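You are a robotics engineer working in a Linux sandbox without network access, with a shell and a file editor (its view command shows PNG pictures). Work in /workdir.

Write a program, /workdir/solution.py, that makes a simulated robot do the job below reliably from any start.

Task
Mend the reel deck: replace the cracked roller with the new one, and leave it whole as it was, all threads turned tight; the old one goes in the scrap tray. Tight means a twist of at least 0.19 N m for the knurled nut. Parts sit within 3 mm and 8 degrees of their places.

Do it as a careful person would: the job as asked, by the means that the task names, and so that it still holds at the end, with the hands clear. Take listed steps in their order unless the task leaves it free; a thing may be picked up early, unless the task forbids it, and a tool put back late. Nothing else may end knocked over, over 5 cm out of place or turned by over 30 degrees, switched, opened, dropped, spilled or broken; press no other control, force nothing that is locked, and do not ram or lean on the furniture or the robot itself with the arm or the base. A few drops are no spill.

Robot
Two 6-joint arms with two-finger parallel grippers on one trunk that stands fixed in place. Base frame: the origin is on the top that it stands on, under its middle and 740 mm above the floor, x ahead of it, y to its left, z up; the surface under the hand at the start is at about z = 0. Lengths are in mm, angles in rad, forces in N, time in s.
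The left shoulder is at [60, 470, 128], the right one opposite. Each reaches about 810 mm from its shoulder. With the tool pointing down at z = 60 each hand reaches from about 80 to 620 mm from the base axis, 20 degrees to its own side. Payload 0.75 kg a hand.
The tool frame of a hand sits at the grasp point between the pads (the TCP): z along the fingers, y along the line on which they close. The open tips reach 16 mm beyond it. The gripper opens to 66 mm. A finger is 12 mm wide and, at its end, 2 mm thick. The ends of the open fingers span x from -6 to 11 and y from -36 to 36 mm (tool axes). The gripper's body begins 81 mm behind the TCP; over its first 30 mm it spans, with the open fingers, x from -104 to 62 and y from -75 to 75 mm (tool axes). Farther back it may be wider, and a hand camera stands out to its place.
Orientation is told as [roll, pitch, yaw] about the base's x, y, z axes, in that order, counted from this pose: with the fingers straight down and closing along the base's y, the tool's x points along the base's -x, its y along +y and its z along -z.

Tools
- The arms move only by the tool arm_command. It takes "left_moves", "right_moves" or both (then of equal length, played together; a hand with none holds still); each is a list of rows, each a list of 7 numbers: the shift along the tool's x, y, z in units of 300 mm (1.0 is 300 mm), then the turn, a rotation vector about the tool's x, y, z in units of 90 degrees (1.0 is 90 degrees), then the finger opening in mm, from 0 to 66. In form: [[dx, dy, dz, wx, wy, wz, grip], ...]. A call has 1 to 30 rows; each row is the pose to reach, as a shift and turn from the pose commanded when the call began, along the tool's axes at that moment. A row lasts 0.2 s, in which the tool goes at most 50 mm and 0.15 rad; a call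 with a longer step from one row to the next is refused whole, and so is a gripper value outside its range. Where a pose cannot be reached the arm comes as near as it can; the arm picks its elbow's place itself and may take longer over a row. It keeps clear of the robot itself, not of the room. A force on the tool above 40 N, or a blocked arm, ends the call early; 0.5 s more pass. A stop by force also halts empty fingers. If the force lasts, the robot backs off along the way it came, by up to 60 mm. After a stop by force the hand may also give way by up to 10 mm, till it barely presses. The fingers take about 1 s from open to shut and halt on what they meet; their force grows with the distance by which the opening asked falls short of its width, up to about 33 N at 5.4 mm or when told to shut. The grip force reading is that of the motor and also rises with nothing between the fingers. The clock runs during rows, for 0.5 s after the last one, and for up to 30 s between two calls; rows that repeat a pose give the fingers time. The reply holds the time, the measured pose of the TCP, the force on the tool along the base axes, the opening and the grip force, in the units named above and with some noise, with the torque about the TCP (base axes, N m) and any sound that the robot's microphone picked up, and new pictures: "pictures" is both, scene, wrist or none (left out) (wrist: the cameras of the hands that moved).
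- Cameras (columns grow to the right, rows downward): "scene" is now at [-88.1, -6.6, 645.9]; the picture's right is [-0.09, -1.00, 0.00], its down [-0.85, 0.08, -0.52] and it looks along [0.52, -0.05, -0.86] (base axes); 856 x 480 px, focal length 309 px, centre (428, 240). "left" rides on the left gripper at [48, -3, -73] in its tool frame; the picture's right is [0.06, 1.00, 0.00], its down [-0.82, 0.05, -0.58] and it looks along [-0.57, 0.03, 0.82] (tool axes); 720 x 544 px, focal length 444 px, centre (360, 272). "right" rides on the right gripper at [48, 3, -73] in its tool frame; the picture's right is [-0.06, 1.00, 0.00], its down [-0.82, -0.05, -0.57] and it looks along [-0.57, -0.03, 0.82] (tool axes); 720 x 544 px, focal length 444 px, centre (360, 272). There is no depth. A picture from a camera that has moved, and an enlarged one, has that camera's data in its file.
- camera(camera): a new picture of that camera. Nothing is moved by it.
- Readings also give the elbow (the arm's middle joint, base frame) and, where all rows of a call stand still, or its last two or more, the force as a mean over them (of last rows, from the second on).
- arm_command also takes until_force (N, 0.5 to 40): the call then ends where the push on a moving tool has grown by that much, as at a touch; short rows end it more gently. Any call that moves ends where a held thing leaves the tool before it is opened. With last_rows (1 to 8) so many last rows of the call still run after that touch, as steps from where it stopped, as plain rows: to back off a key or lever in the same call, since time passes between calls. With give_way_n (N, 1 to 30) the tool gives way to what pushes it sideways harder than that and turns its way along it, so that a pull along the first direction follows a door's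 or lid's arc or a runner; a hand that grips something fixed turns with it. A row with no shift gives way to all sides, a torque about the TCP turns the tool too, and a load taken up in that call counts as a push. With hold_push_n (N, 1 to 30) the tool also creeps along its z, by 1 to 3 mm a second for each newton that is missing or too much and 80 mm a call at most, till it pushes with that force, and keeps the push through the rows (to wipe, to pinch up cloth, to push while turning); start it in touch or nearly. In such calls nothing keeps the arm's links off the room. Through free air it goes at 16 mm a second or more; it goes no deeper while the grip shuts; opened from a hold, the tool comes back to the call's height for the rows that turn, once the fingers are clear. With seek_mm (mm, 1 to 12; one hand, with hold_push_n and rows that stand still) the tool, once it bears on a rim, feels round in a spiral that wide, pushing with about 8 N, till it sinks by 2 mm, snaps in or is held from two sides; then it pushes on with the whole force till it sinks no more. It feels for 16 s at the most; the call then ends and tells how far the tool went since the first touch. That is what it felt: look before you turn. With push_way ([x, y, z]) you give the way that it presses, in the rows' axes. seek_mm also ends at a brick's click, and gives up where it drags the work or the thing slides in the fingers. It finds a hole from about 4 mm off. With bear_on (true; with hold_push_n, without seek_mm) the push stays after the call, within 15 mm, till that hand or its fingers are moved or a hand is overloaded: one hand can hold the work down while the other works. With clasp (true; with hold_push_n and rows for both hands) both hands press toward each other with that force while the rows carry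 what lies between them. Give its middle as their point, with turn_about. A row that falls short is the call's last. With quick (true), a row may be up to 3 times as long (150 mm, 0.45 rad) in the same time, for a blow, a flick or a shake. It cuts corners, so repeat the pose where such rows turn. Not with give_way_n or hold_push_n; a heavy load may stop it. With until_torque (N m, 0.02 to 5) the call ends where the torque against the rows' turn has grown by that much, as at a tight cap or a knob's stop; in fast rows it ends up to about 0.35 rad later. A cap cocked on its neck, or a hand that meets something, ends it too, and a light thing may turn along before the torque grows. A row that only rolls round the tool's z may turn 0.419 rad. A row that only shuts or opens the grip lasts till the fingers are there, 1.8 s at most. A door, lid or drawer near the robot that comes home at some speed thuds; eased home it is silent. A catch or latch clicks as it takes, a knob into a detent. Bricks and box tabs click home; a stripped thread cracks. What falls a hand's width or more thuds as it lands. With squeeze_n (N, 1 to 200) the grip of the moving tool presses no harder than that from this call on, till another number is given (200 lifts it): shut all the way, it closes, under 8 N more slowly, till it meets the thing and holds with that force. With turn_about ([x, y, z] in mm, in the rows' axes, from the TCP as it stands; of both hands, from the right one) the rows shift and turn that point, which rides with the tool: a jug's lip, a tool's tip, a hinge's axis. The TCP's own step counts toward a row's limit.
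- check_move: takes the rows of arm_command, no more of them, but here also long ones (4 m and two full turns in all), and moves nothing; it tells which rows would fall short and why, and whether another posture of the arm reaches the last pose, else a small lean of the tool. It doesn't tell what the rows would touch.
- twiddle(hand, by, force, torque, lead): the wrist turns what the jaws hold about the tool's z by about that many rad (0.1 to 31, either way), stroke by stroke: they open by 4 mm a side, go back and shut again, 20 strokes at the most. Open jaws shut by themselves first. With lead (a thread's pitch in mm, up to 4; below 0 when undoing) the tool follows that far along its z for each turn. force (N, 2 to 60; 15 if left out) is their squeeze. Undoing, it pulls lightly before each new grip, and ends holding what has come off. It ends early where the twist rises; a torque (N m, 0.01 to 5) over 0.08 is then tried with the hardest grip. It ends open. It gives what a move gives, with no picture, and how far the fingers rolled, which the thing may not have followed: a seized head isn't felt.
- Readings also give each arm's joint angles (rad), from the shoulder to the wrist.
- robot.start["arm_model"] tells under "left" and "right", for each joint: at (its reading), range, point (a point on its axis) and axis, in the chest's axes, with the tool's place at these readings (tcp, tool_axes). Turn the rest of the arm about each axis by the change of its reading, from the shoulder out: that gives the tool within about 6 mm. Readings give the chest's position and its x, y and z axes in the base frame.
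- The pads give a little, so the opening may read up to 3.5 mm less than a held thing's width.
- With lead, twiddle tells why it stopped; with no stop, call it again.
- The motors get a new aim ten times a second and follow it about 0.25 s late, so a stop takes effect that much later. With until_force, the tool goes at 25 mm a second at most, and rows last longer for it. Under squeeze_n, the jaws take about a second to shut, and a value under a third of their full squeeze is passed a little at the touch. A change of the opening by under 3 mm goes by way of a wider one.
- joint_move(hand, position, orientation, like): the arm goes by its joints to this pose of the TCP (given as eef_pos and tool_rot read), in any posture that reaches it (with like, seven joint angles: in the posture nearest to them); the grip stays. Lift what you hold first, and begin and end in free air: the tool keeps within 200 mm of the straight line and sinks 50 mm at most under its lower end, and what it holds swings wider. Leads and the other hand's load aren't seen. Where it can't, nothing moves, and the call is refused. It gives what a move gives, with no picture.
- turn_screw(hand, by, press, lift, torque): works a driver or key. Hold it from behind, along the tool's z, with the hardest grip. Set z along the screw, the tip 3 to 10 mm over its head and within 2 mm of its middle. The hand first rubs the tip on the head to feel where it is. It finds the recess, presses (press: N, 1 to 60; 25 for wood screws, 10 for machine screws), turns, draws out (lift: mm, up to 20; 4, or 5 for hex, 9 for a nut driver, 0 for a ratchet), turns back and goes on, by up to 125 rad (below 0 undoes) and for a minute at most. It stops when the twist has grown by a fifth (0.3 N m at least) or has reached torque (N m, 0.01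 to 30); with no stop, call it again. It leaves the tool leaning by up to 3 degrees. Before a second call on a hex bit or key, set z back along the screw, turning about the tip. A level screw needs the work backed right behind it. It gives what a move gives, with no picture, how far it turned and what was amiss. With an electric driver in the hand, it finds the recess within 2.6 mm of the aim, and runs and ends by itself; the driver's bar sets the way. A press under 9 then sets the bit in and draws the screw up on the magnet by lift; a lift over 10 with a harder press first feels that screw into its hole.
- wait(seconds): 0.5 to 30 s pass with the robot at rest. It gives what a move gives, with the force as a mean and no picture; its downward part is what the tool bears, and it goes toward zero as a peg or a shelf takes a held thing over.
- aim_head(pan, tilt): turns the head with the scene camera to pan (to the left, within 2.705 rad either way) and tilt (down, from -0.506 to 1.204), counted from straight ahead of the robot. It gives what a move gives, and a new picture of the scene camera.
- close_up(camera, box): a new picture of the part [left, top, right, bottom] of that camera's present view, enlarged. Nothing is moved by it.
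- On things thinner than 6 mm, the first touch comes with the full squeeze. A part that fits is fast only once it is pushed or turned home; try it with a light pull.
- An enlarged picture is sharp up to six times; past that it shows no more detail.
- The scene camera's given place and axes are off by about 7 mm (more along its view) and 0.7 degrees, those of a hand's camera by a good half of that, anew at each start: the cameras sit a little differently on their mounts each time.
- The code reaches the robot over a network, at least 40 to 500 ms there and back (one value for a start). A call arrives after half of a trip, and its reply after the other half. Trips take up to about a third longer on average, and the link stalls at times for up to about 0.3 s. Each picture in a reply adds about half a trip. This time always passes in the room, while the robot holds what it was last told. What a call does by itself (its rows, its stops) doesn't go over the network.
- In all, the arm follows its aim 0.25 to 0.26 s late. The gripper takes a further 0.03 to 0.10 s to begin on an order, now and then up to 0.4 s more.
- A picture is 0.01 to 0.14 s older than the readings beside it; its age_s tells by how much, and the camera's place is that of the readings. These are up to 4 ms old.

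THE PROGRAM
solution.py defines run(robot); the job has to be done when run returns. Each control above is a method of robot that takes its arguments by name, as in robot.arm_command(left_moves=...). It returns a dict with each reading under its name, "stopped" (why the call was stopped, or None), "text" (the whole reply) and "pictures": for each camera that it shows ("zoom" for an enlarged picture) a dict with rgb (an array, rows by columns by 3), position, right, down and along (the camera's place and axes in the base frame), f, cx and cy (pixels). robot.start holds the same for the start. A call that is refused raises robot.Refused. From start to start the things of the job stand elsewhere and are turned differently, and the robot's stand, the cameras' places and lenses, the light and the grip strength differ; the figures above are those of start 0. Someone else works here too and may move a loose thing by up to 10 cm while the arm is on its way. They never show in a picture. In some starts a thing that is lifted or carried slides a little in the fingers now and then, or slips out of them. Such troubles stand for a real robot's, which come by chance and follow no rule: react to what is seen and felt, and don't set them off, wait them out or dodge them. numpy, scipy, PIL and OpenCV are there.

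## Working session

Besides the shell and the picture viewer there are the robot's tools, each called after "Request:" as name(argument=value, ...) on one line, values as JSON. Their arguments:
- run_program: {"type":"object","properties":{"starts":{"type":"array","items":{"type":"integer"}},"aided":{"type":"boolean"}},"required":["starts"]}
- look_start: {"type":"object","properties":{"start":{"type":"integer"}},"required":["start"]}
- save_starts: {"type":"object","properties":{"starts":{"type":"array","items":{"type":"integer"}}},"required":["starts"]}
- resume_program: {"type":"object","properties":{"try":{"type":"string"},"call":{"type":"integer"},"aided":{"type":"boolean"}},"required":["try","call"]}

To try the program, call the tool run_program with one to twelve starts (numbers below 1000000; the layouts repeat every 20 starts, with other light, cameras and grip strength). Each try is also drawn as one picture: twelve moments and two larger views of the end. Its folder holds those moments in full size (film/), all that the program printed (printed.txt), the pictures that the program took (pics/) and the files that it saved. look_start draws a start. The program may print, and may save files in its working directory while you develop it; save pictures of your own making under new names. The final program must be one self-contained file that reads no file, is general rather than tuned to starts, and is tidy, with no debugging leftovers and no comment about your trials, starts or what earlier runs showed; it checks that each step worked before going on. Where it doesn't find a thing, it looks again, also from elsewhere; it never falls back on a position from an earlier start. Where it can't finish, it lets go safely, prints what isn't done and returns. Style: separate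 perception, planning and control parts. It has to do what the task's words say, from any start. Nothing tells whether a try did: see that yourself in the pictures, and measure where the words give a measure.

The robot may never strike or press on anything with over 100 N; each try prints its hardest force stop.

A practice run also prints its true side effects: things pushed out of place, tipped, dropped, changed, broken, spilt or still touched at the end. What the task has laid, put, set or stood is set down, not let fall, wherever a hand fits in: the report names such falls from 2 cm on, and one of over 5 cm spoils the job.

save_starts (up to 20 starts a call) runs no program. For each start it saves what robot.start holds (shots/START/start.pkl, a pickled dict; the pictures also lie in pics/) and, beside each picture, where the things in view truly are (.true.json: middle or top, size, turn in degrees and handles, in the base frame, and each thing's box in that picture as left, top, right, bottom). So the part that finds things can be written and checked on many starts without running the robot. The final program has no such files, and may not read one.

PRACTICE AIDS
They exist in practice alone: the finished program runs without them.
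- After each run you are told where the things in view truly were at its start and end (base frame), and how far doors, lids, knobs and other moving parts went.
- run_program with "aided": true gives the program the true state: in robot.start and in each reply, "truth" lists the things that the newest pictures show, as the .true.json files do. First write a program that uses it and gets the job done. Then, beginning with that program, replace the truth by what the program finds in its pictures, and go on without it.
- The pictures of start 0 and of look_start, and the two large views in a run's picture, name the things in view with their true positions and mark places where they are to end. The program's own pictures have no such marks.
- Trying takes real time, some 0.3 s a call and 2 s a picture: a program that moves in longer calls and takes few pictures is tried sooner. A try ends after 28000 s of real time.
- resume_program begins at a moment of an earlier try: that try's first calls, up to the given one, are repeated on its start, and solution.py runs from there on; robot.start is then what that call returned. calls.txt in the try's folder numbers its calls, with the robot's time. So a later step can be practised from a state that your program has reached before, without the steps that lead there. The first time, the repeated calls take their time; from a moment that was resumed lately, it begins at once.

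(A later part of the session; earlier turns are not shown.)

```bash
cd /workdir && cat src/f_job.py
```

```text
class Part:
    """A loose part: where it was last seen, and its pose in the fingers while it is held."""

    def __init__(self, name, shape):
        self.name, self.shape = name, shape
        self.place, self.hold, self.lost = pose(), None, True

    def middle(self):
        return apply(self.place, (0, 0, self.shape.size[2] / 2))

    def blocks(self):
        if self.shape is COVER:
            return [(self.place, COVER_PLATE), (self.place, COVER_RIDGE)]
        return [(pose(self.middle() - (0, 0, self.shape.size[2] / 2)), self.shape.size)]


class Workplace:
    """The two hands, and what they and the scene camera have seen of the things."""

    def __init__(self, robot):
        self.link = Link(robot)
        self.hands = {side: Hand(self.link, side) for side in SIDE}
        self.nuts = {side: Part(f"{side} nut", NUT) for side in SIDE}
        self.cover = Part("cover", COVER)
        self.old, self.new = Part("cracked roller", OLD_ROLLER), Part("new roller", NEW_ROLLER)
        self.parts = [*self.nuts.values(), self.cover, self.old, self.new]
        self.deck, self.tray, self.deck_moved = None, None, False
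        self.scene, self.scene_error, self.cover_range = None, pose(), 1.0

    def holder(self, part):
        return next((hand for hand in self.hands.values() if hand.load is part), None)

    def on_deck(self, point, yaw=0.0):
        return self.deck @ upright(point, yaw)

    def sits_at(self, part, point, across=2.0, height=2.0):
        if part.lost or self.holder(part):
            return False
        miss = apply(inverse(self.deck), part.place[:3, 3]) - point
        return np.hypot(*miss[:2]) < across and abs(miss[2]) < height and tilt_of(part.place) < 0.12

    def others(self, part):
        return [p for p in self.parts if p is not part and not p.lost and not self.holder(p)]

    def supports(self, part):
        """The blocks that a part may lie on."""
        if part is self.cover:
            return [(self.deck, (*DECK_SIZE[:2], COVER_SEAT[2]))]
        return [(self.deck, DECK_SIZE)] + [(p.place, COVER_PLATE) for p in self.others(part) if p is self.cover]

    def blocks(self, but):
        """What a hand must keep clear of when it goes for a part."""
        frames = (self.deck, DECK_BLOCKS + LEAFLET_BLOCKS), (self.tray, TRAY_BLOCKS)
        standing = [(frame @ pose((*at, 0)), size) for frame, blocks in frames for at, size in blocks]
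        return ROBOT_BLOCKS + standing + [block for part in self.others(but) for block in part.blocks()]

    def rest(self, hand, x=280.0):
        target = pointing_down((x, -350 * SIDE[hand.side], 230), viewing_yaw(hand.side))
        if gap(hand.true(), target)[0] > 40:
            hand.travel(target)

    def use(self, side):
        """A hand to work with; the other makes room."""
        self.rest(self.hands[other(side)])
        return self.hands[side]

    def nearer_side(self, place):
        return "left" if place[1, 3] > 0 else "right"

    def calibrate(self, hand):
        told = hand.mount
        for picture in (self.link.robot.start["pictures"][hand.side], None, None):
            if picture is None:
                hand.travel(raised(hand.true(), 30))
            fit = find_mount(picture or hand.picture(), told, hand.reading("gripper_width"))
            if fit.good(40, 0.6):
                hand.mount = fit.place
                return
        raise Trouble(f"the {hand.side} camera does not show its fingers")

    def aim_head(self):
        eye = View(self.link.robot.start["pictures"]["scene"]).told[:3, 3]
        reply = self.link.call("aim_head", pan=0.0, tilt=float(np.arctan2(eye[2], 260 - eye[0])))
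        self.scene = View(reply["pictures"]["scene"])

    def overview(self, points=((40, -520, 0), (40, 520, 0), (560, 0, 0))):
        """An enlarged picture from the scene camera that holds these points."""
        pixels = self.scene.project(apply(inverse(self.scene_error), points))
        box = np.r_[pixels.min(0) - 20, pixels.max(0) + 20].clip(0, self.scene.light.shape[::-1] * 2)
        view = View(self.link.call("close_up", camera="scene", box=box.astype(int).tolist())["pictures"]["zoom"])
        view.camera = self.scene_error @ view.told
        return view

    def overviews(self):
        """Pictures of the whole bench, with the hands out of the way in different places."""
        for x in (280.0, 430.0, 130.0):
            for hand in self.hands.values():
                self.rest(hand, x)
            yield self.overview()

    def find_deck(self, view):
        """Find the deck and set the scene camera by it. The parts that sit on the deck go along."""
        closed = self.deck is None or self.sits_at(self.cover, COVER_SEAT)
        guesses = rough_decks(view) if closed else []
        if self.deck is not None:
            guesses += [shifted(self.deck, (*shift, 0)) for shift in grid((60, 60), (60, 60))]
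        for guess in guesses:
            fit = fit_deck(view, closed, guess, 10.0, guess[:3, 3])
            if fit.good(150, 0.6):
                deck = upright(view.on_plane(view.project(fit.place[:3, 3]), 0.0), yaw_of(fit.place))
                self.scene_error = deck @ inverse(fit.place) @ self.scene_error
                view.camera = self.scene_error @ view.told
                for part in self.parts:
                    if self.deck is not None and over(self.deck, DECK_SIZE, part.place[:3, 3]):
                        part.place = deck @ inverse(self.deck) @ part.place
                self.deck = deck
                return True
        return False

    def find_tray(self, view):
        trays = patches(view, is_red, TRAY_SIZE, 0.0)
        if trays:
            self.tray = trays[0]
        return bool(trays)

    def survey(self):
        if not any(self.find_deck(view) and self.find_tray(view) for view in self.overviews()):
            raise Trouble("the deck and the scrap tray were not found")
        for hand in self.hands.values():
            hand.doubt = max(hand.doubt, 4.0)

    def take_bearings(self, hand, view):
        """Correct a hand's pose by the deck, unless too little of the deck is in the picture."""
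        for doubt in (hand.doubt, 15.0):
            fit = fit_deck(view, self.sits_at(self.cover, COVER_SEAT), self.deck, doubt, hand.true()[:3, 3])
            if fit.good(*((36, 0.6) if doubt > 5 else (22, 0.5))):
                hand.correct(self.deck @ inverse(fit.place) @ hand.true())
                hand.doubt, view.camera = 0.8, hand.true() @ hand.mount
                return
            if doubt < 5 and fit.shown < 60:
                return
        raise DeckMoved(f"the {hand.side} camera does not show the deck where it was")

    def watch_cover(self, guess):
        """The pose of the cover over the deck, from the scene camera. The cover hides the deck from the hand's own."""
        view = self.overview(apply(self.deck, grid((1, 1), (1, 1), (0, 1)) * (100, 115, 0) + (0, 0, PLATE)))
        deck = fit_deck(view, False, self.deck, 4.0, self.deck[:3, 3])
        if not deck.good(100, 0.4):
            raise DeckMoved("the scene camera does not show the deck where it was")
        view = view.within(deck.place)
        fit = fit_cover(view, inverse(self.deck) @ guess)
        if not fit.good(35, 0.4):
            raise Trouble("the scene camera does not show the cover")
        ray = fit.place[:3, 3] - view.camera[:3, 3]
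        return self.deck @ shifted(fit.place, (self.cover_range - 1) * ray)

    def gauge_cover(self):
        """The cover on its seat tells how far off its range comes out in this light."""
        eye = (self.scene_error @ self.scene.told)[2, 3]
        self.cover_range *= (eye - COVER_SEAT[2]) / (eye - self.watch_cover(self.on_deck(COVER_SEAT))[2, 3])

    def look(self, hand):
        """A picture from a hand. It tells how the load sits and, over the deck, where the hand truly is."""
        view, part = hand.view(), hand.load
        if part:
            fit = fit_held(view.within(hand.true()), part.shape, part.hold)
            if not fit.good(20, 0.45):
                raise Trouble(f"the {part.name} is not seen in the fingers")
            part.hold = fit.place
            view.hide(*part.shape.solids(hand.true() @ part.hold, 1.5))
        if part is self.cover and over(self.deck, DECK_SIZE, hand.true()[:3, 3]):
            hand.correct(self.watch_cover(hand.true() @ part.hold) @ inverse(part.hold))
        elif over(self.deck, DECK_SIZE, hand.true()[:3, 3]):
            self.take_bearings(hand, view)
        if part:
            part.place = hand.true() @ part.hold
        return view

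    def find_bearings(self, hand):
        """Learn a hand's reading error from a wide view of the deck."""
        if hand.doubt > 5:
            hand.travel(self.on_deck(STUDS[hand.side] + (-25, 0, 95), viewing_yaw(hand.side)) @ pose(axes=TOOL_DOWN))
            self.look(hand)

    def is_taken(self, part, point):
        """Whether another round part is known to lie at this point."""
        return part.shape.is_round and any(
            p.shape.is_round and np.linalg.norm((p.middle() - point)[:2]) < 20 for p in self.others(part))

    def is_possible(self, part, place):
        """Whether a part in this pose rests on something, and neither floats nor lies within another thing."""
        hull, supports = np.vstack(part.shape.solids(place)), self.supports(part)
        middle, foot = hull.mean(0), hull[:, 2].min()
        highest = max([0.0] + [top_of(block) for block in supports if over(*block, middle, 12)])
        return level_under(middle, supports) - 14 < foot < highest + 24 and not self.is_taken(part, middle)

    def behind_cover(self, view, part, place):
        """The view without what the cover hides of a part that lies lower than its top."""
        if self.cover in self.others(part) and apply(place, (0, 0, part.shape.size[2] / 2))[2] < self.cover.place[2, 3] + 8:
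            hidden = view.silhouette(*COVER.solids(self.cover.place, 1.0)) & colour_mask(view, is_teal, place[:3, 3])
            view.hidden = view.hidden | cv2.dilate(hidden, np.ones((7, 7)))
        return view

    def sight(self, hand, part, span, fallen=False):
        """Look for a part near its believed place; tell whether it is there."""
        view = self.behind_cover(self.look(hand), part, part.place)
        fit = (fit_anyhow if fallen else fit_resting)(view, part.shape, part.place, span)
        part.lost = not (is_shown(view, part.shape, fit) and self.is_possible(part, fit.place))
        if not part.lost:
            part.place = fit.place
        return not part.lost

    def hover(self, hand, part):
        """Look at a part from above; tell whether it is there."""
        self.find_bearings(hand)
        spot = upright(part.middle() - (0, 0, part.shape.size[2] / 2), yaw_of(part.place))
        for height in (55, 35):
            choices = ranked(hand, grasps(part.shape, raised(spot, height)), hand.opening, self.blocks(part), approach=0)
            if choices:
                hand.travel(choices[0][0] @ inverse(choices[0][1]))
                return self.sight(hand, part, 20, fallen=True)
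        return False

    def close_views(self, around):
        for shift in ((0, 0), (-60, 130), (-60, -130), (-150, 0)):
            above = pointing_down(np.r_[around[:2, 3] + shift, 220.0])
            hand = self.use(self.nearer_side(above))
            above = above @ upright((0, 0, 0), -viewing_yaw(hand.side))
            if hand.reaches(above) and above[0, 3] > 140:
                hand.travel(above)
                yield hand.view()

    def candidates(self, part, view):
        """Where the picture shows something like the part, the best match first."""
        guesses = [g for g in rough_places(view, part.shape, self.supports(part)) if not self.is_taken(part, g[:3, 3])]
        fits = []
        for guess in sorted(guesses, key=lambda g: gap(g, part.place)[0])[:8]:
            if abs(wrapped(yaw_of(guess) - yaw_of(part.place))) > np.pi / 2:
                guess = guess @ upright((0, 0, 0), np.pi)
            close = self.behind_cover(self.overview(np.vstack(part.shape.solids(guess))), part, guess)
            fits.append((fit_anyhow(close, part.shape, guess, 12).quality, guess))
        return [guess for _, guess in sorted(fits, key=lambda f: -f[0])]

    def search(self, part):
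        """Look for a part anew, and check it from close by. Tell whether it was found."""
        last = part.place
        for view in itertools.chain(self.overviews(), self.close_views(last)):
            for guess in self.candidates(part, view)[:2]:
                part.place = guess
                if self.hover(self.use(self.nearer_side(guess)), part):
                    return True
            part.place = last
        return False
```

```bash
cd /workdir && cat src/g_mend.py; cat dev/mk.sh dev/trace.py dev/e20.py dev/res.py dev/sub.py
```

```text
class Mender(Workplace):
    """The steps of the job. Each may be begun again after a trouble."""

    STROKE = 2.6
    TWIST = 0.245

    def __init__(self, robot):
        super().__init__(robot)
        self.undone = dict.fromkeys(SIDE, 0.0)
        self.first_heights = {}

    def tool_for(self, part, place):
        return place @ inverse(part.hold)

    def grasps_for(self, hand, part, leans=LEANS):
        return ranked(hand, grasps(part.shape, part.place, leans), part.shape.opening, self.blocks(part))

    def open_for(self, hand, part):
        if hand.opening != part.shape.opening:
            hand.grip(part.shape.opening)

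    def pick(self, hand, part):
        """Take a part and lift it a little. Tell whether it came."""
        self.open_for(hand, part)
        if not self.hover(hand, part):
            raise Trouble(f"the {part.name} is not where it was seen")
        choices = self.grasps_for(hand, part) or self.grasps_for(hand, part, PLUMB)
        if not choices:
            raise Trouble(f"the {hand.side} hand cannot get at the {part.name}")
        part.place, part.hold = choices[0]
        for _ in range(3):
            tool = self.tool_for(part, part.place)
            hand.travel(backed(tool, 26 + 10 * lean_of(tool)))
            if not self.sight(hand, part, 8 + 10 * lean_of(tool)):
                raise Trouble(f"the {part.name} is not where it was seen")
            if gap(self.tool_for(part, part.place), tool)[0] < 5:
                break
        hand.settle(self.tool_for(part, part.place), 1.0, 1.5)
        hand.grip(0, squeeze_n=200)
        if abs(hand.reading("gripper_width") - part.shape.waist) > 4:
            raise Trouble(f"the fingers missed the {part.name}")
        hand.load, start = part, hand.true()
        if not hand.pull():
            hand.move(start, step=3, free=False)
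            self.let_go(hand)
            return False
        height = safe_height(start, part.shape, part.hold, self.blocks(part))
        hand.move(at_height(start, min(height, start[2, 3] + 40)), step=4, free=False)
        self.look(hand)
        return True

    def let_go(self, hand):
        part, hand.load = hand.load, None
        self.open_for(hand, part)
        hand.renew_aim()
        hand.glide(backed(hand.true(), 40), step=8)

    def take(self, hand, part):
        """Get a part into a hand, upright in its fingers, wherever and however it lies."""
        for _ in range(14):
            holder = self.holder(part)
            if holder is hand and is_upright(part.hold):
                return
            if holder:
                self.put_aside(holder, part, taker=hand)
                continue
            if part.lost and not self.search(part):
                raise Trouble(f"the {part.name} was not found")
            hands = hand, self.hands[other(hand.side)]
            picker = next((h for leans in (LEANS, PLUMB) for h in hands if self.grasps_for(h, part, leans)), None)
            if picker is None:
                part.lost = True
                raise Trouble(f"neither hand can get at the {part.name}")
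            if not self.pick(self.use(picker.side), part):
                raise Trouble(f"the {part.name} does not come away")
        raise Trouble(f"the {part.name} could not be brought into the {hand.side} hand")

    def carry(self, hand, part, place):
        """Bring a held part to a pose in free air, gently and low unless the hand leans."""
        start, goal = hand.true(), self.tool_for(part, place)
        if max(lean_of(start), lean_of(goal)) < 0.3 and np.linalg.norm((goal - start)[:2, 3]) > 20:
            for corner in low_way(start, goal, part.shape, part.hold, self.blocks(part)):
                if gap(corner, hand.true())[0] > 3:
                    hand.glide(corner, step=14)
            hand.doubt = max(hand.doubt, 3.0)
        hand.travel(goal)

    def set_down(self, hand, part, place):
        self.carry(hand, part, raised(place, 16))
        self.look(hand)
        hand.settle(self.tool_for(part, raised(place, 8)), 2, 1.5)
        hand.move(self.tool_for(part, raised(place, -2.5)), step=3, free=False)
        part.place = place
        self.let_go(hand)
        self.sight(hand, part, 10, fallen=True)

    def put_aside(self, hand, part, taker=None):
        """Set a held part on a free spot, as upright as can be and so that the next hand can take it well."""
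        shape, blocks, taker = part.shape, self.blocks(part), taker or hand
        near = (150, 0) if taker is not hand else (130, -SIDE[hand.side] * (240 if shape is NUT else 120))
        spots = [(spot, 20) for spot in free_spots(*bare_bench(self.overview()), shape, near, self.deck[:3, :3])
                 if spot[0, 3] > 70 and taker.reaches(pointing_down(spot[:3, 3] + (0, 0, 100)))]
        if part is self.nuts[hand.side] and is_upright(part.hold) and over(self.deck, DECK_SIZE, part.middle()):
            spots.insert(0, (self.on_deck(NUT_STANDS[hand.side]), 3))
        for resting, (spot, margin) in itertools.product(rests(shape, part.hold), spots):
            choices = [(turned @ resting, part.hold) for turned in spun(shape, spot)]
            for place, _ in ranked(hand, choices, shape.opening, blocks, margin):
                if tilt_of(place) < 0.6 or ranked(taker, grasps(shape, place), shape.opening, blocks, margin):
                    return self.set_down(hand, part, place)
        raise Trouble(f"there is no free spot for the {part.name}")

    def insert(self, hand, part, seat, entry):
        """Lower a held part over its pins, which it meets `entry` mm above its seat."""
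        self.find_bearings(hand)
        self.carry(hand, part, raised(seat, entry + 20))
        self.look(hand)
        for attempt in range(4):
            over_pins = raised(seat, entry + 4)
            hand.settle(self.tool_for(part, raised(over_pins, 8)), 1.0, 2.0)
            for _ in range(3):
                self.look(hand)
                if np.linalg.norm((part.place - over_pins)[:2, 3]) < 0.6 and part.place[2, 3] < over_pins[2, 3] + 2:
                    break
                hand.settle(self.tool_for(part, over_pins), 0.4, 1.2)
            hand.move(self.tool_for(part, raised(seat, entry - 6.5)), step=2, free=False)
            self.look(hand)
            if part.place[2, 3] < seat[2, 3] + max(entry - 3, 2.8 + 0.4 * attempt) and tilt_of(part.place) < 0.06:
                hand.move(self.tool_for(part, raised(seat, -3)), step=2, free=False)
                part.place = seat
                self.let_go(hand)
                return self.sight(hand, part, 6)
        raise Trouble(f"the {part.name} does not go over its pins")

    def on_stud(self, side):
        return self.sits_at(self.nuts[side], STUDS[side] + (0, 0, THREAD / 2), 2.5, THREAD)

    def over_nut(self, hand, wrist, above=0.0):
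        """Set the wrist, and centre the open fingers on the stud at the nut's height."""
        hand.renew_aim()
        hand.roll(wrist - hand.wrist())
        yaw = yaw_of(inverse(self.deck) @ hand.true())
        hand.settle(self.on_deck(STUDS[hand.side] + (0, 0, self.undone[hand.side] + above), yaw) @ inverse(hold_for(NUT)))

    def nut_height(self, hand):
        """See how much higher the nut between the open fingers stands than it did at first."""
        nut = self.nuts[hand.side]
        self.over_nut(hand, hand.wrist_for(self.on_deck(STUDS[hand.side], viewing_yaw(hand.side))), 8.0)
        if not self.sight(hand, nut, 6) or not self.on_stud(hand.side):
            raise Trouble(f"the {nut.name} is not on its stud")
        return nut.place[2, 3] - self.first_heights.setdefault(hand.side, nut.place[2, 3])

    def stroke(self, hand, way, **options):
        """Turn the nut by one swing of the wrist, down (1) or up (-1). Tell whether it went freely."""
        nut = self.nuts[hand.side]
        self.over_nut(hand, -way * self.STROKE, -1.0)
        hand.grip(0, squeeze_n=22)
        if abs(hand.reading("gripper_width") - NUT.waist) > 4:
            raise Trouble(f"the fingers missed the {nut.name}")
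        start = hand.wrist()
        stopped = hand.roll(way * self.STROKE - start, **options)["stopped"]
        self.undone[hand.side] = np.clip(self.undone[hand.side] - (hand.wrist() - start) * PITCH / (2 * np.pi), 0, THREAD)
        nut.place = self.on_deck(STUDS[hand.side] + (0, 0, self.undone[hand.side]))
        self.open_for(hand, nut)
        return not stopped

    def approach_nut(self, hand):
        self.open_for(hand, self.nuts[hand.side])
        self.find_bearings(hand)
        hand.travel(self.on_deck(STUDS[hand.side] + (0, 0, 35), viewing_yaw(hand.side)) @ inverse(hold_for(NUT)))
        self.look(hand)
        return self.nut_height(hand)

    def remove_nut(self, side):
        """Get a nut off its stud and off the cover. One that falls lower is seen to once the cover is away."""
        nut = self.nuts[side]
        for _ in range(9):
            if nut.lost and not self.search(nut):
                return
            hand = self.use(side)
            if self.holder(nut):
                self.put_aside(self.holder(nut), nut)
            elif self.on_stud(side):
                self.undone[side] = np.clip(self.approach_nut(hand), 0, THREAD - PITCH)
                while self.undone[side] < THREAD:
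                    self.stroke(hand, -1)
                self.nut_height(hand)
                self.pick(hand, nut)
            elif nut.middle()[2] > STUDS[side][2]:
                self.take(hand, nut)
            else:
                return
        raise Trouble(f"the {nut.name} does not come off")

    def clear_away(self, hand, part):
        """See that a part stands on the bench, or a nut on the deck's plate behind its stud."""
        for _ in range(3):
            stands = not part.lost and not self.holder(part) and part.place[2, 3] < 15 and tilt_of(part.place) < 0.15
            if stands or (part.shape is NUT and self.sits_at(part, NUT_STANDS[hand.side], 8, 4)):
                return
            self.take(hand, part)
            self.put_aside(hand, part)
        raise Trouble(f"the {part.name} does not stay where it is put")

    def gather_nuts(self):
        for side, nut in self.nuts.items():
            self.clear_away(self.hands[side], nut)

    def remove_cover(self):
        self.clear_away(self.hands[self.nearer_side(self.deck)], self.cover)

    def tray_has_moved(self):
        tray = self.tray
        if not self.find_tray(self.overview()) and not any(map(self.find_tray, self.overviews())):
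            raise Trouble("the scrap tray was not found")
        return gap(tray, self.tray)[0] > 15

    def scrap_roller(self):
        for _ in range(4):
            if self.old.lost:
                self.search(self.old)
            if self.is_scrapped():
                return
            hand = self.hands[self.nearer_side(self.tray)]
            self.take(hand, self.old)
            for _ in range(3):
                self.carry(hand, self.old, upright(self.tray[:3, 3] + (0, 0, 45), viewing_yaw(hand.side)))
                if not self.tray_has_moved():
                    break
            self.set_down(hand, self.old, upright(self.tray[:3, 3] + (0, 0, TRAY_FLOOR), viewing_yaw(hand.side)))
            if self.tray_has_moved():
                self.old.lost = True
        raise Trouble("the cracked roller does not stay in the tray")

    def is_scrapped(self):
        return not self.old.lost and over(self.tray, TRAY_SIZE, self.old.place[:3, 3], -15) and self.old.place[2, 3] < 25

    def fit_part(self, side, part, seat, entry):
        for _ in range(3):
            hand = self.hands[side]
            self.take(hand, part)
            yaw = viewing_yaw(side) if part.shape.is_round else 0.0
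            self.insert(self.use(side), part, self.on_deck(seat, yaw), entry - seat[2])
            if self.sits_at(part, seat, height=3.0):
                return
        raise Trouble(f"the {part.name} does not sit in its place")

    def fit_roller(self):
        self.fit_part("right", self.new, PIN, PIN_TOP)

    def fit_cover(self):
        self.fit_part(self.nearer_side(self.deck), self.cover, COVER_SEAT, STUD_TOP - 10)

    def fit_nut(self, side):
        hand, nut = self.use(side), self.nuts[side]
        if not self.on_stud(side):
            self.fit_part(side, nut, STUDS[side] + (0, 0, THREAD), STUD_TOP)
        self.undone[side] = np.clip(self.approach_nut(hand), 0, THREAD)
        for _ in range(6):
            free = all(self.stroke(hand, 1, until_torque=0.1) for _ in range(3 if self.undone[side] > 4 else 6))
            height = self.nut_height(hand)
            self.undone[side] = np.clip(height, 0, THREAD)
            if not free and height < THREAD / 2:
                return self.tighten(hand)
        raise Trouble(f"the {nut.name} does not run down")

    def tighten(self, hand):
        """Turn on with the hardest grip, until the nut resists the twist from the start of a fresh grip."""
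        nut, free = self.nuts[hand.side], []
        for attempt in range(6):
            self.over_nut(hand, 0.0, -1.0)
            free += [hand.twist(0.06) for _ in range(4)][1:]
            hand.grip(0, squeeze_n=200)
            twists = [hand.twist(0.06) for _ in range(5)]
            while len(twists) < 12 and np.mean(twists[-4:]) - np.mean(free) < self.TWIST:
                twists.append(hand.twist(0.06))
            self.open_for(hand, nut)
            if attempt and np.mean(twists[1:5]) - np.mean(free) > self.TWIST - 0.01 * attempt:
                return hand.glide(raised(hand.true(), 40), step=8)
        raise Trouble(f"the {nut.name} does not get tight")

    def withdraw(self):
        """After a trouble: open empty fingers and lift both hands clear."""
        for hand in self.hands.values():
            if not hand.load and hand.opening < 30:
                hand.grip(44)
            if hand.true()[2, 3] < TRAVEL_HEIGHT - 10:
                hand.renew_aim()
                hand.move(at_height(hand.true(), TRAVEL_HEIGHT), step=8, free=False)

    def persist(self, step, *arguments, tries=8):
        for left in reversed(range(tries)):
            try:
                if self.deck_moved:
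                    self.survey()
                    self.deck_moved = False
                return step(*arguments)
            except Trouble as trouble:
                if not left:
                    raise
                print(f"{trouble}; trying again")
                self.deck_moved = self.deck_moved or isinstance(trouble, DeckMoved)
                with contextlib.suppress(Trouble):
                    self.withdraw()

    def begin(self):
        for hand in self.hands.values():
            self.calibrate(hand)
        self.aim_head()
        self.survey()
        for part, seat in ((self.cover, COVER_SEAT), (self.old, PIN), *[(self.nuts[s], STUDS[s]) for s in SIDE]):
            part.place, part.lost = self.on_deck(seat), False
        self.gauge_cover()
        for guess in self.candidates(self.new, self.overview())[:1]:
            self.new.place, self.new.lost = guess, False

    def finish(self):
        if not any(map(self.find_deck, self.overviews())):
            raise Trouble("the closed deck is not seen")

    def give_up(self):
        """Set down what is held, on a free spot or else beside the deck, and lift the hands clear."""
        for hand in self.hands.values():
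            with contextlib.suppress(Trouble):
                self.withdraw()
                if hand.load:
                    self.put_aside(hand, hand.load)
            with contextlib.suppress(Trouble):
                self.rest(hand)
                if hand.load:
                    hand.move(at_height(hand.true(), 0.0), step=8, free=False, until_force=18)
                    self.let_go(hand)

    def steps(self):
        return [("find the things", self.begin),
                ("take off the left nut", self.remove_nut, "left"),
                ("take off the right nut", self.remove_nut, "right"),
                ("take off the cover", self.remove_cover),
                ("stand the nuts up", self.gather_nuts),
                ("put the cracked roller in the scrap tray", self.scrap_roller),
                ("fit the new roller", self.fit_roller),
                ("fit the cover", self.fit_cover),
                ("fit and tighten the right nut", self.fit_nut, "right"),
                ("fit and tighten the left nut", self.fit_nut, "left"),
                ("bring the hands clear", self.finish)]


def run(robot):
    mender = Mender(robot)
    steps = mender.steps()
    for done, (name, *step) in enumerate(steps):
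        try:
            mender.persist(*step)
        except Trouble as trouble:
            mender.give_up()
            print(f"Stopped: {trouble}. Not done: {', '.join(name for name, *_ in steps[done:])}.")
            return
        print(f"Done: {name}.")
#!/bin/bash
# mk.sh -> traced build;  mk.sh final -> clean build;  mk.sh eN eM -> traced + dev/eN.py ...
cd /workdir
if [ "$1" = final ]; then cat src/[a-z]_*.py > solution.py
else cat src/[a-z]_*.py dev/trace.py $(for e in "$@"; do echo dev/$e.py; done) > solution.py; fi
python3 -c "import solution"; wc -l solution.py

# ---- development tracing
import pickle, functools, traceback, time
np.set_printoptions(linewidth=220,suppress=True,precision=2)
LOG=[]; VIEWS=[]; ST={'truth':[],'pics':0,'depth':0,'clock':0}
KNOWN=('clock','left_','right_','chest','head pan','left joints','right joints')
import builtins
def P(*a):
    with open('trace.txt','a') as f: builtins.print(f"[{len(LOG)+ST.get('base',0)} t{ST['clock']:.0f}]"+' '*ST['depth'],*[' '.join(str(x).split()) for x in a],file=f)
def print(*a,**k):
    P('##',*a)
    if not str(a[0]).startswith('Done'): builtins.print(len(LOG),*a,**k)
_call=Link.call
def _logged(self,name,**kw):
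    r=_call(self,name,**kw)
    LOG.append((len(LOG)+1,name,kw,{k:v for k,v in r.items() if k!='pictures'}))
    if r.get('pictures'): ST['pics']+=1
    if 'truth' in r: ST['truth']=r['truth']
    if 'clock' in r: ST['clock']=r['clock']
    for l in r['text'].split('\n'):
        if l and l!='taken' and not l.startswith(KNOWN) and 'f, cx and cy' not in l: P('>>',name,l[:200])
    return r
Link.call=_logged
NAMES={'left nut':'knurled nut','right nut':'knurled nut','cover':'head cover'}
def tr(w,part):
    if not ST['truth']: return ''
    dk=[t for t in ST['truth'] if t['name']=='portable reel deck']
    if dk: ST['deck']=np.array([*dk[0]['centre'][:2],0])
    c=apply(inverse(w.deck),apply(part.place,(0,0,part.shape.size[2]/2)))
    T=[t for t in ST['truth'] if t['name']==NAMES.get(part.name,part.name)]
    if not T or 'deck' not in ST: return 'T none'
    t=min(T,key=lambda t:np.linalg.norm(t['centre']-ST['deck']-c))
    return f"| T {t['centre']} err {(c-(t['centre']-ST['deck'])).round(1)} yaw {t['yaw']} tilt {t['tilt']}"
def desc(w,part):
    return f"{part.name} at {apply(inverse(w.deck),part.place[:3,3])} tilt {np.degrees(tilt_of(part.place)):.1f} {tr(w,part)}"
def wrapm(cls,name,before=None,after=None):
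    f=getattr(cls,name)
    @functools.wraps(f)
    def g(self,*a,**k):
        if before: P(name,before(self,*a,**k))
        ST['depth']+=1
        try: r=f(self,*a,**k)
        finally: ST['depth']-=1
        if after:
            m=after(r,self,*a,**k)
            if m: P(name,'->',m)
        return r
    setattr(cls,name,g)
def wrapf(name):
    f=globals()[name]
    def g(view,*a,**k):
        t=time.process_time(); r=f(view,*a,**k); ST[name]=f"{r.found}/{r.shown}"+(f" ({time.process_time()-t:.1f}s)" if time.process_time()-t>1.5 else '')
        VIEWS.append(dict(call=len(LOG),pic=ST['pics'],fn=name,camera=view.camera.copy(),hidden=np.packbits(view.hidden),args=[x if isinstance(x,(np.ndarray,float,int)) else ([n for n in ('NUT','COVER','NEW_ROLLER','OLD_ROLLER') if globals()[n] is x] or [None])[0] for x in a],place=r.place,found=r.found,shown=r.shown))
        return r
    globals()[name]=g
for n in ('fit_deck','fit_held','fit_resting','fit_anyhow','fit_cover'): wrapf(n)
_look=Workplace.look
def look(self,hand):
    old=hand.true(); ST['fit_deck']=ST['fit_held']=None
    try: return _look(self,hand)
    finally:
        m=f"pic{ST['pics']} tcp {apply(inverse(self.deck),hand.true()[:3,3])} Fz {hand.reading('ft_force')[2]}"
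        if ST['fit_deck']: m+=f" deck {ST['fit_deck']} d{hand.true()[:3,3]-old[:3,3]} {np.degrees(gap(old,hand.true())[1]):.2f}deg"
        if hand.load: p=hand.load; m+=f" held {ST['fit_held']} {p.hold[:3,3]} {np.degrees(p.hold[:2,2]).round(1)} w{hand.reading('gripper_width')} {desc(self,p)}"
        P('look',m)
Workplace.look=look
nm=lambda s,*a,**k:' '.join(getattr(x,'name',getattr(x,'side',x if isinstance(x,str) else '')) for x in a)
for n in ('carry','pick','take','put_aside','insert','search','let_go','tighten'): wrapm(Mender,n,nm)
wrapm(Workplace,'sight',None,lambda r,s,h,p,*a,**k:f"{r} {ST.get('fit_resting')} {ST.pop('fit_anyhow','')} {desc(s,p)}")
wrapm(Workplace,'find_deck',None,lambda r,s,v:f"{r} {ST.get('fit_deck')} {s.deck is not None and (s.deck[:3,3],np.degrees(yaw_of(s.deck)))}")
wrapm(Workplace,'find_tray',None,lambda r,s,v:f"{r} {s.tray is not None and s.tray[:3,3]}")
wrapm(Workplace,'candidates',None,lambda r,s,p,v:str([g[:3,3].round() for g in r]))
wrapm(Mender,'set_down',lambda s,h,p,place:f"{p.name} {place[:3,3]} yaw {yaw_of(place):.2f}")
def nutyaw(s,h): return [(t['centre'],t['yaw']) for t in ST['truth'] if t['name']=='knurled nut' and 'deck' in ST and np.linalg.norm(t['centre']-ST['deck']-STUDS[h.side])<30]
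wrapm(Mender,'stroke',None,lambda r,s,h,way,**k:f"{r} wrist {h.wrist():.2f} Mz {LOG[-2][3][h.side+'_moment'][2]} w {LOG[-2][3][h.side+'_gripper_width']} tcp {apply(inverse(s.deck),h.true()[:3,3])-STUDS[h.side]} {nutyaw(s,h)}")
wrapm(Hand,'twist',None,lambda r,h,a:f"{r} w {h.reading('gripper_width')} wrist {np.degrees(h.wrist()):.1f} {[t['yaw'] for t in ST['truth'] if t['name']=='knurled nut']}")
def _wc(r,s,g):
    c=Part('cover',COVER); c.place=r; d=inverse(s.deck)@r
    return f"deck {ST['fit_deck']} cover {ST['fit_cover']} range {s.cover_range:.4f} d {(r-g)[:3,3]} rot {np.degrees(to_rotvec(d[:3,:3]))} {desc(s,c)}"
wrapm(Workplace,'watch_cover',None,_wc)
wrapm(Hand,'pull',None,lambda r,h:f"{r} Fz {h.reading('ft_force')[2]}")
_run=run
def run(robot):
    ST['truth']=robot.start.get('truth',[])
    try: _run(robot)
    except Exception: traceback.print_exc(file=__import__('sys').stdout)
    finally:
        pickle.dump(LOG,open('log.pkl','wb')); pickle.dump(VIEWS,open('views.pkl','wb'))
_persist=Mender.persist
def snapshot(m):
    return dict(call=len(LOG)+ST.get('base',0),readings={k:v for k,v in m.link.readings.items() if k!='pictures'},deck=m.deck,tray=m.tray,scene_error=m.scene_error,cover_range=m.cover_range,undone=m.undone,first=m.first_heights,
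      parts=[(p.place,p.hold,p.lost) for p in m.parts],
      hands={s:{k:(v if k!='load' else (m.parts.index(v) if v else None)) for k,v in h.__dict__.items() if k!='link'} for s,h in m.hands.items()})
SNAPS=[]
def snap(self,why):
    SNAPS.append(copy.deepcopy(snapshot(self))); pickle.dump(SNAPS,open('snaps.pkl','wb')); P('snapshot',len(SNAPS),why,'call',len(LOG)+ST.get('base',0))
def persist(self,step,*a,**k):
    _persist(self,step,*a,**k); snap(self,step.__name__)
Mender.persist=persist
_withdraw=Mender.withdraw
def withdraw(self): _withdraw(self); snap(self,'trouble')
Mender.withdraw=withdraw

# ---- practice only: let a carried part fall, to try the recovery
DROPS=globals().get('DROPS',[['cover'],['cracked roller'],['new roller'],['cover','new roller'],['cracked roller','right nut'],['left nut','cover']])
INJ={'on':None}
_carry=Mender.carry
def carry(self,hand,part,place):
    if 'rng' not in INJ:
        INJ['rng']=rng=np.random.default_rng(int(abs(sum(self.link.robot.start['left_eef_pos']))*10)+globals().get('SEED',0))
        INJ['plan']={n:int(rng.integers(0,2 if 'roller' not in n else 1)) for n in DROPS[rng.integers(len(DROPS))]}; P('## plan',INJ['plan'])
    k=INJ['plan'].get(part.name)
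    if k is not None:
        INJ['plan'][part.name]=k-1
        if k==0:
            goal=self.tool_for(part,place); way=[hand.true()]+low_way(hand.true(),goal,part.shape,part.hold,self.blocks(part))
            d=np.cumsum([0]+[gap(a,b)[0] for a,b in zip(way,way[1:])]); s=INJ['rng'].uniform(0.03,0.97)*d[-1]
            for a,b,d0,d1 in zip(way,way[1:],d,d[1:]):
                if d1>d0+1: hand.glide(between(a,b,min(1,(s-d0)/(d1-d0))),step=14)
                if d1>=s: break
            print('INJECT',part.name,apply(inverse(self.deck),hand.true()[:3,3]).round())
            hand.grip(part.shape.waist+6); hand.grip(0)
    return _carry(self,hand,part,place)
Mender.carry=carry
# res.py RUN START SNAP STEP [call] -> dev/eR.py (resume harness); prints the call to resume from
import sys,pickle,base64
run,start,k,step=map(int,sys.argv[1:5]); d=f'/workdir/runs/{run:03d}_start{start}'
S=pickle.load(open(d+'/snaps.pkl','rb'))[k-1]
if len(sys.argv)>5: S['call']=int(sys.argv[5]); S['stale']=True; S.pop('readings',None)
if 'readings' not in S: S['readings']=[r for n,_,_,r in pickle.load(open(d+'/log.pkl','rb')) if n<=S['call'] and 'left_eef_pos' in r][-1]
open('/workdir/dev/eR.py','w').write(f'''
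import base64
_S=pickle.loads(base64.b64decode({base64.b64encode(pickle.dumps(S))!r}))
ST['base']=_S['call']
_init=Mender.__init__
def _restore(m,robot):
    Hand.__init__=lambda h,link,side:None
    _init(m,robot); m.link.readings=_S['readings']
    m.deck,m.tray,m.scene_error,m.cover_range,m.undone,m.first_heights=[_S[k] for k in('deck','tray','scene_error','cover_range','undone','first')]
    for p,(a,b,c) in zip(m.parts,_S['parts']): p.place,p.hold,p.lost=a,b,c
    for s,h in m.hands.items():
        h.__dict__.update(_S['hands'][s]); h.link=m.link; h.load=None if h.load is None else m.parts[h.load]
        if _S.get('stale'): h.lose_aim()
    m.scene=View(m.link.call('camera',camera='scene')['pictures']['scene'])
    if 'fix' in globals(): fix(m)
Mender.__init__=_restore
_steps=Mender.steps
Mender.steps=lambda m:_steps(m)[{step}:globals().get('LAST',99)]
''')
print(f'{run:03d}_start{start}','call',S['call'])
def sub(f,a,b,n=1):
    s=open(f).read(); assert s.count(a)>=1,(f,a); assert n==0 or s.count(a)==n,(f,a,s.count(a)); open(f,'w').write(s.replace(a,b))
A,B,C,D,E_,F,G=['/workdir/src/'+x+'.py' for x in('a_geom','b_vision','c_things','d_plan','e_hand','f_job','g_mend')]
T='/workdir/dev/trace.py'
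```

```bash
cd /workdir && cat runs/01[678]_start*/printed.txt | sed 's/^[0-9]* //' | grep -v INJECT | cut -c1-70 | sort | uniq -c | sort -rn | head -30; grep -n "sight -> True\|candidates\|##" runs/018_start24/trace.txt | sed -n 14,60p | cut -c1-210
```

```text
     10 the left camera does not show the deck where it was; trying again
      8 the left nut slipped out of the fingers; trying again
      7 the right hand met something on its way; trying again
      7 the new roller slipped out of the fingers; trying again
      7 neither hand can get at the right nut; trying again
      7 neither hand can get at the cover; trying again
      6 neither hand can get at the new roller; trying again
      5 the right nut slipped out of the fingers; trying again
      5 the cracked roller was not found; trying again
      5 the cover was not found; trying again
      5 the cover slipped out of the fingers; trying again
      4 there is no free spot for the cover; trying again
      4 the new roller is not where it was seen; trying again
      4 the cracked roller is not where it was seen; trying again
      3 the right camera does not show the deck where it was; trying again
      2 the right nut is not where it was seen; trying again
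      2 the left nut was not found; trying again
      2 the cracked roller slipped out of the fingers; trying again
      1 there is no free spot for the left nut; trying again
      1 there is no free spot for the cracked roller; trying again
      1 the right nut was not found; trying again
      1 the left nut does not run down; trying again
      1 the left nut does not go over its pins; trying again
      1 the left nut does not come away; trying again
      1 the left hand does not get to its place; trying again
      1 the left hand cannot get at the cracked roller; trying again
      1 neither hand can get at the left nut; trying again
      1 neither hand can get at the cracked roller; trying again
      1 Stopped: there is no free spot for the cover. Not done: take off the c
      1 Stopped: the right nut is not where it was seen. Not done: take off th
65:[175 t298]   sight -> True 75/85 75/85 right nut at [ 7.69 -67.64 61.4 ] tilt 0.1 | T [377.0, -48.0, 74.0] err [ 0.7 0.3 -1.1] yaw 91.0 tilt 0
67:[175 t298] ## Done: take off the right nut.
71:[181 t311]   sight -> True 72/87 (3.1s) 72/87 (3.1s) cover at [-41.99 -1. 79.9 ] tilt 0.6 | T [328.0, 20.0, 94.0] err [-0. -1.1 -0.6] yaw -90.0 tilt 0
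73:[184 t316]   sight -> True 62/76 cover at [-41.92 -0.61 79.73] tilt 0.2 | T [328.0, 20.0, 94.0] err [ 0. -0.6 -0.8] yaw -90.0 tilt 0
83:[206 t345]   sight -> True 74/76 74/76 cover at [-231.62 120.45 -0.71] tilt 0.4 | T [138.0, 141.0, 14.0] err [ 0.3 -0.5 -1.2] yaw -91.0 tilt 0
85:[206 t345] ## Done: take off the cover.
87:[206 t345] ## Done: stand the nuts up.
91:[215 t358]   sight -> True 82/102 82/102 cracked roller at [-41.6 -24.94 66.28] tilt 0.4 | T [328.0, -5.0, 75.0] err [0.3 0. 0.3] yaw -90.0 tilt 0
93:[217 t361]   sight -> True 83/103 cracked roller at [-41.71 -25.03 66.33] tilt 0.4 | T [328.0, -5.0, 75.0] err [0.3 0. 0.3] yaw -90.0 tilt 0
96:[230 t379] ## INJECT cracked roller [-41. 72. 141.]
97:[232 t381] ## the cracked roller slipped out of the fingers; trying again
100:[238 t389]  candidates -> [array([364., 92., 63.])]
103:[248 t404]  candidates -> [array([364., 92., 63.]), array([ 224., -453., 5.])]
108:[265 t437]  candidates -> [array([364., 92., 63.])]
111:[274 t454]  candidates -> []
112:[280 t457]  candidates -> [array([262., 152., 63.]), array([269., 129., 5.]), array([422., 162., 5.])]
116:[285 t467]  sight -> True 22/104 76/90 cracked roller at [-96.32 138.36 35.97] tilt 84.3 | T [329.0, 93.0, 107.0] err [-55.3 56.4 -70.1] yaw -88.0 tilt 17
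118:[285 t467] ## neither hand can get at the cracked roller; trying again
121:[290 t475]  candidates -> [array([364., 92., 63.])]
124:[298 t490]  candidates -> [array([364., 92., 63.])]
127:[308 t510]  candidates -> [array([364., 92., 63.])]
130:[317 t525]  candidates -> [array([354., 74., 63.])]
133:[324 t537]  candidates -> []
134:[326 t540]  candidates -> []
137:[329 t545]   candidates -> [array([364., 92., 63.])]
140:[338 t559]   candidates -> [array([364., 92., 63.]), array([ 222., -453., 5.])]
145:[354 t592]   candidates -> [array([364., 92., 63.])]
148:[363 t607]   candidates -> [array([354., 75., 63.])]
151:[370 t618]   candidates -> []
152:[372 t622]   candidates -> []
153:[372 t622] ## the cracked roller was not found; trying again
156:[375 t627]  candidates -> [array([363., 92., 63.])]
159:[385 t642]  candidates -> [array([364., 92., 63.]), array([ 224., -450., 5.])]
164:[401 t674]  candidates -> [array([363., 92., 63.])]
167:[409 t689]  candidates -> [array([354., 74., 63.])]
170:[416 t701]  candidates -> []
171:[418 t704]  candidates -> []
174:[421 t709]   candidates -> [array([364., 92., 63.])]
177:[429 t724]   candidates -> [array([363., 92., 63.])]
180:[439 t743]   candidates -> [array([364., 92., 63.])]
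183:[447 t758]   candidates -> [array([353., 75., 63.])]
186:[454 t770]   candidates -> []
187:[456 t774]   candidates -> []
188:[456 t774] ## the cracked roller was not found; trying again
191:[461 t779]  candidates -> [array([435., 502., 5.]), array([364., 92., 63.])]
196:[474 t804]  candidates -> [array([364., 92., 63.]), array([ 229., -450., 5.])]
201:[490 t837]  candidates -> [array([364., 92., 63.])]
```

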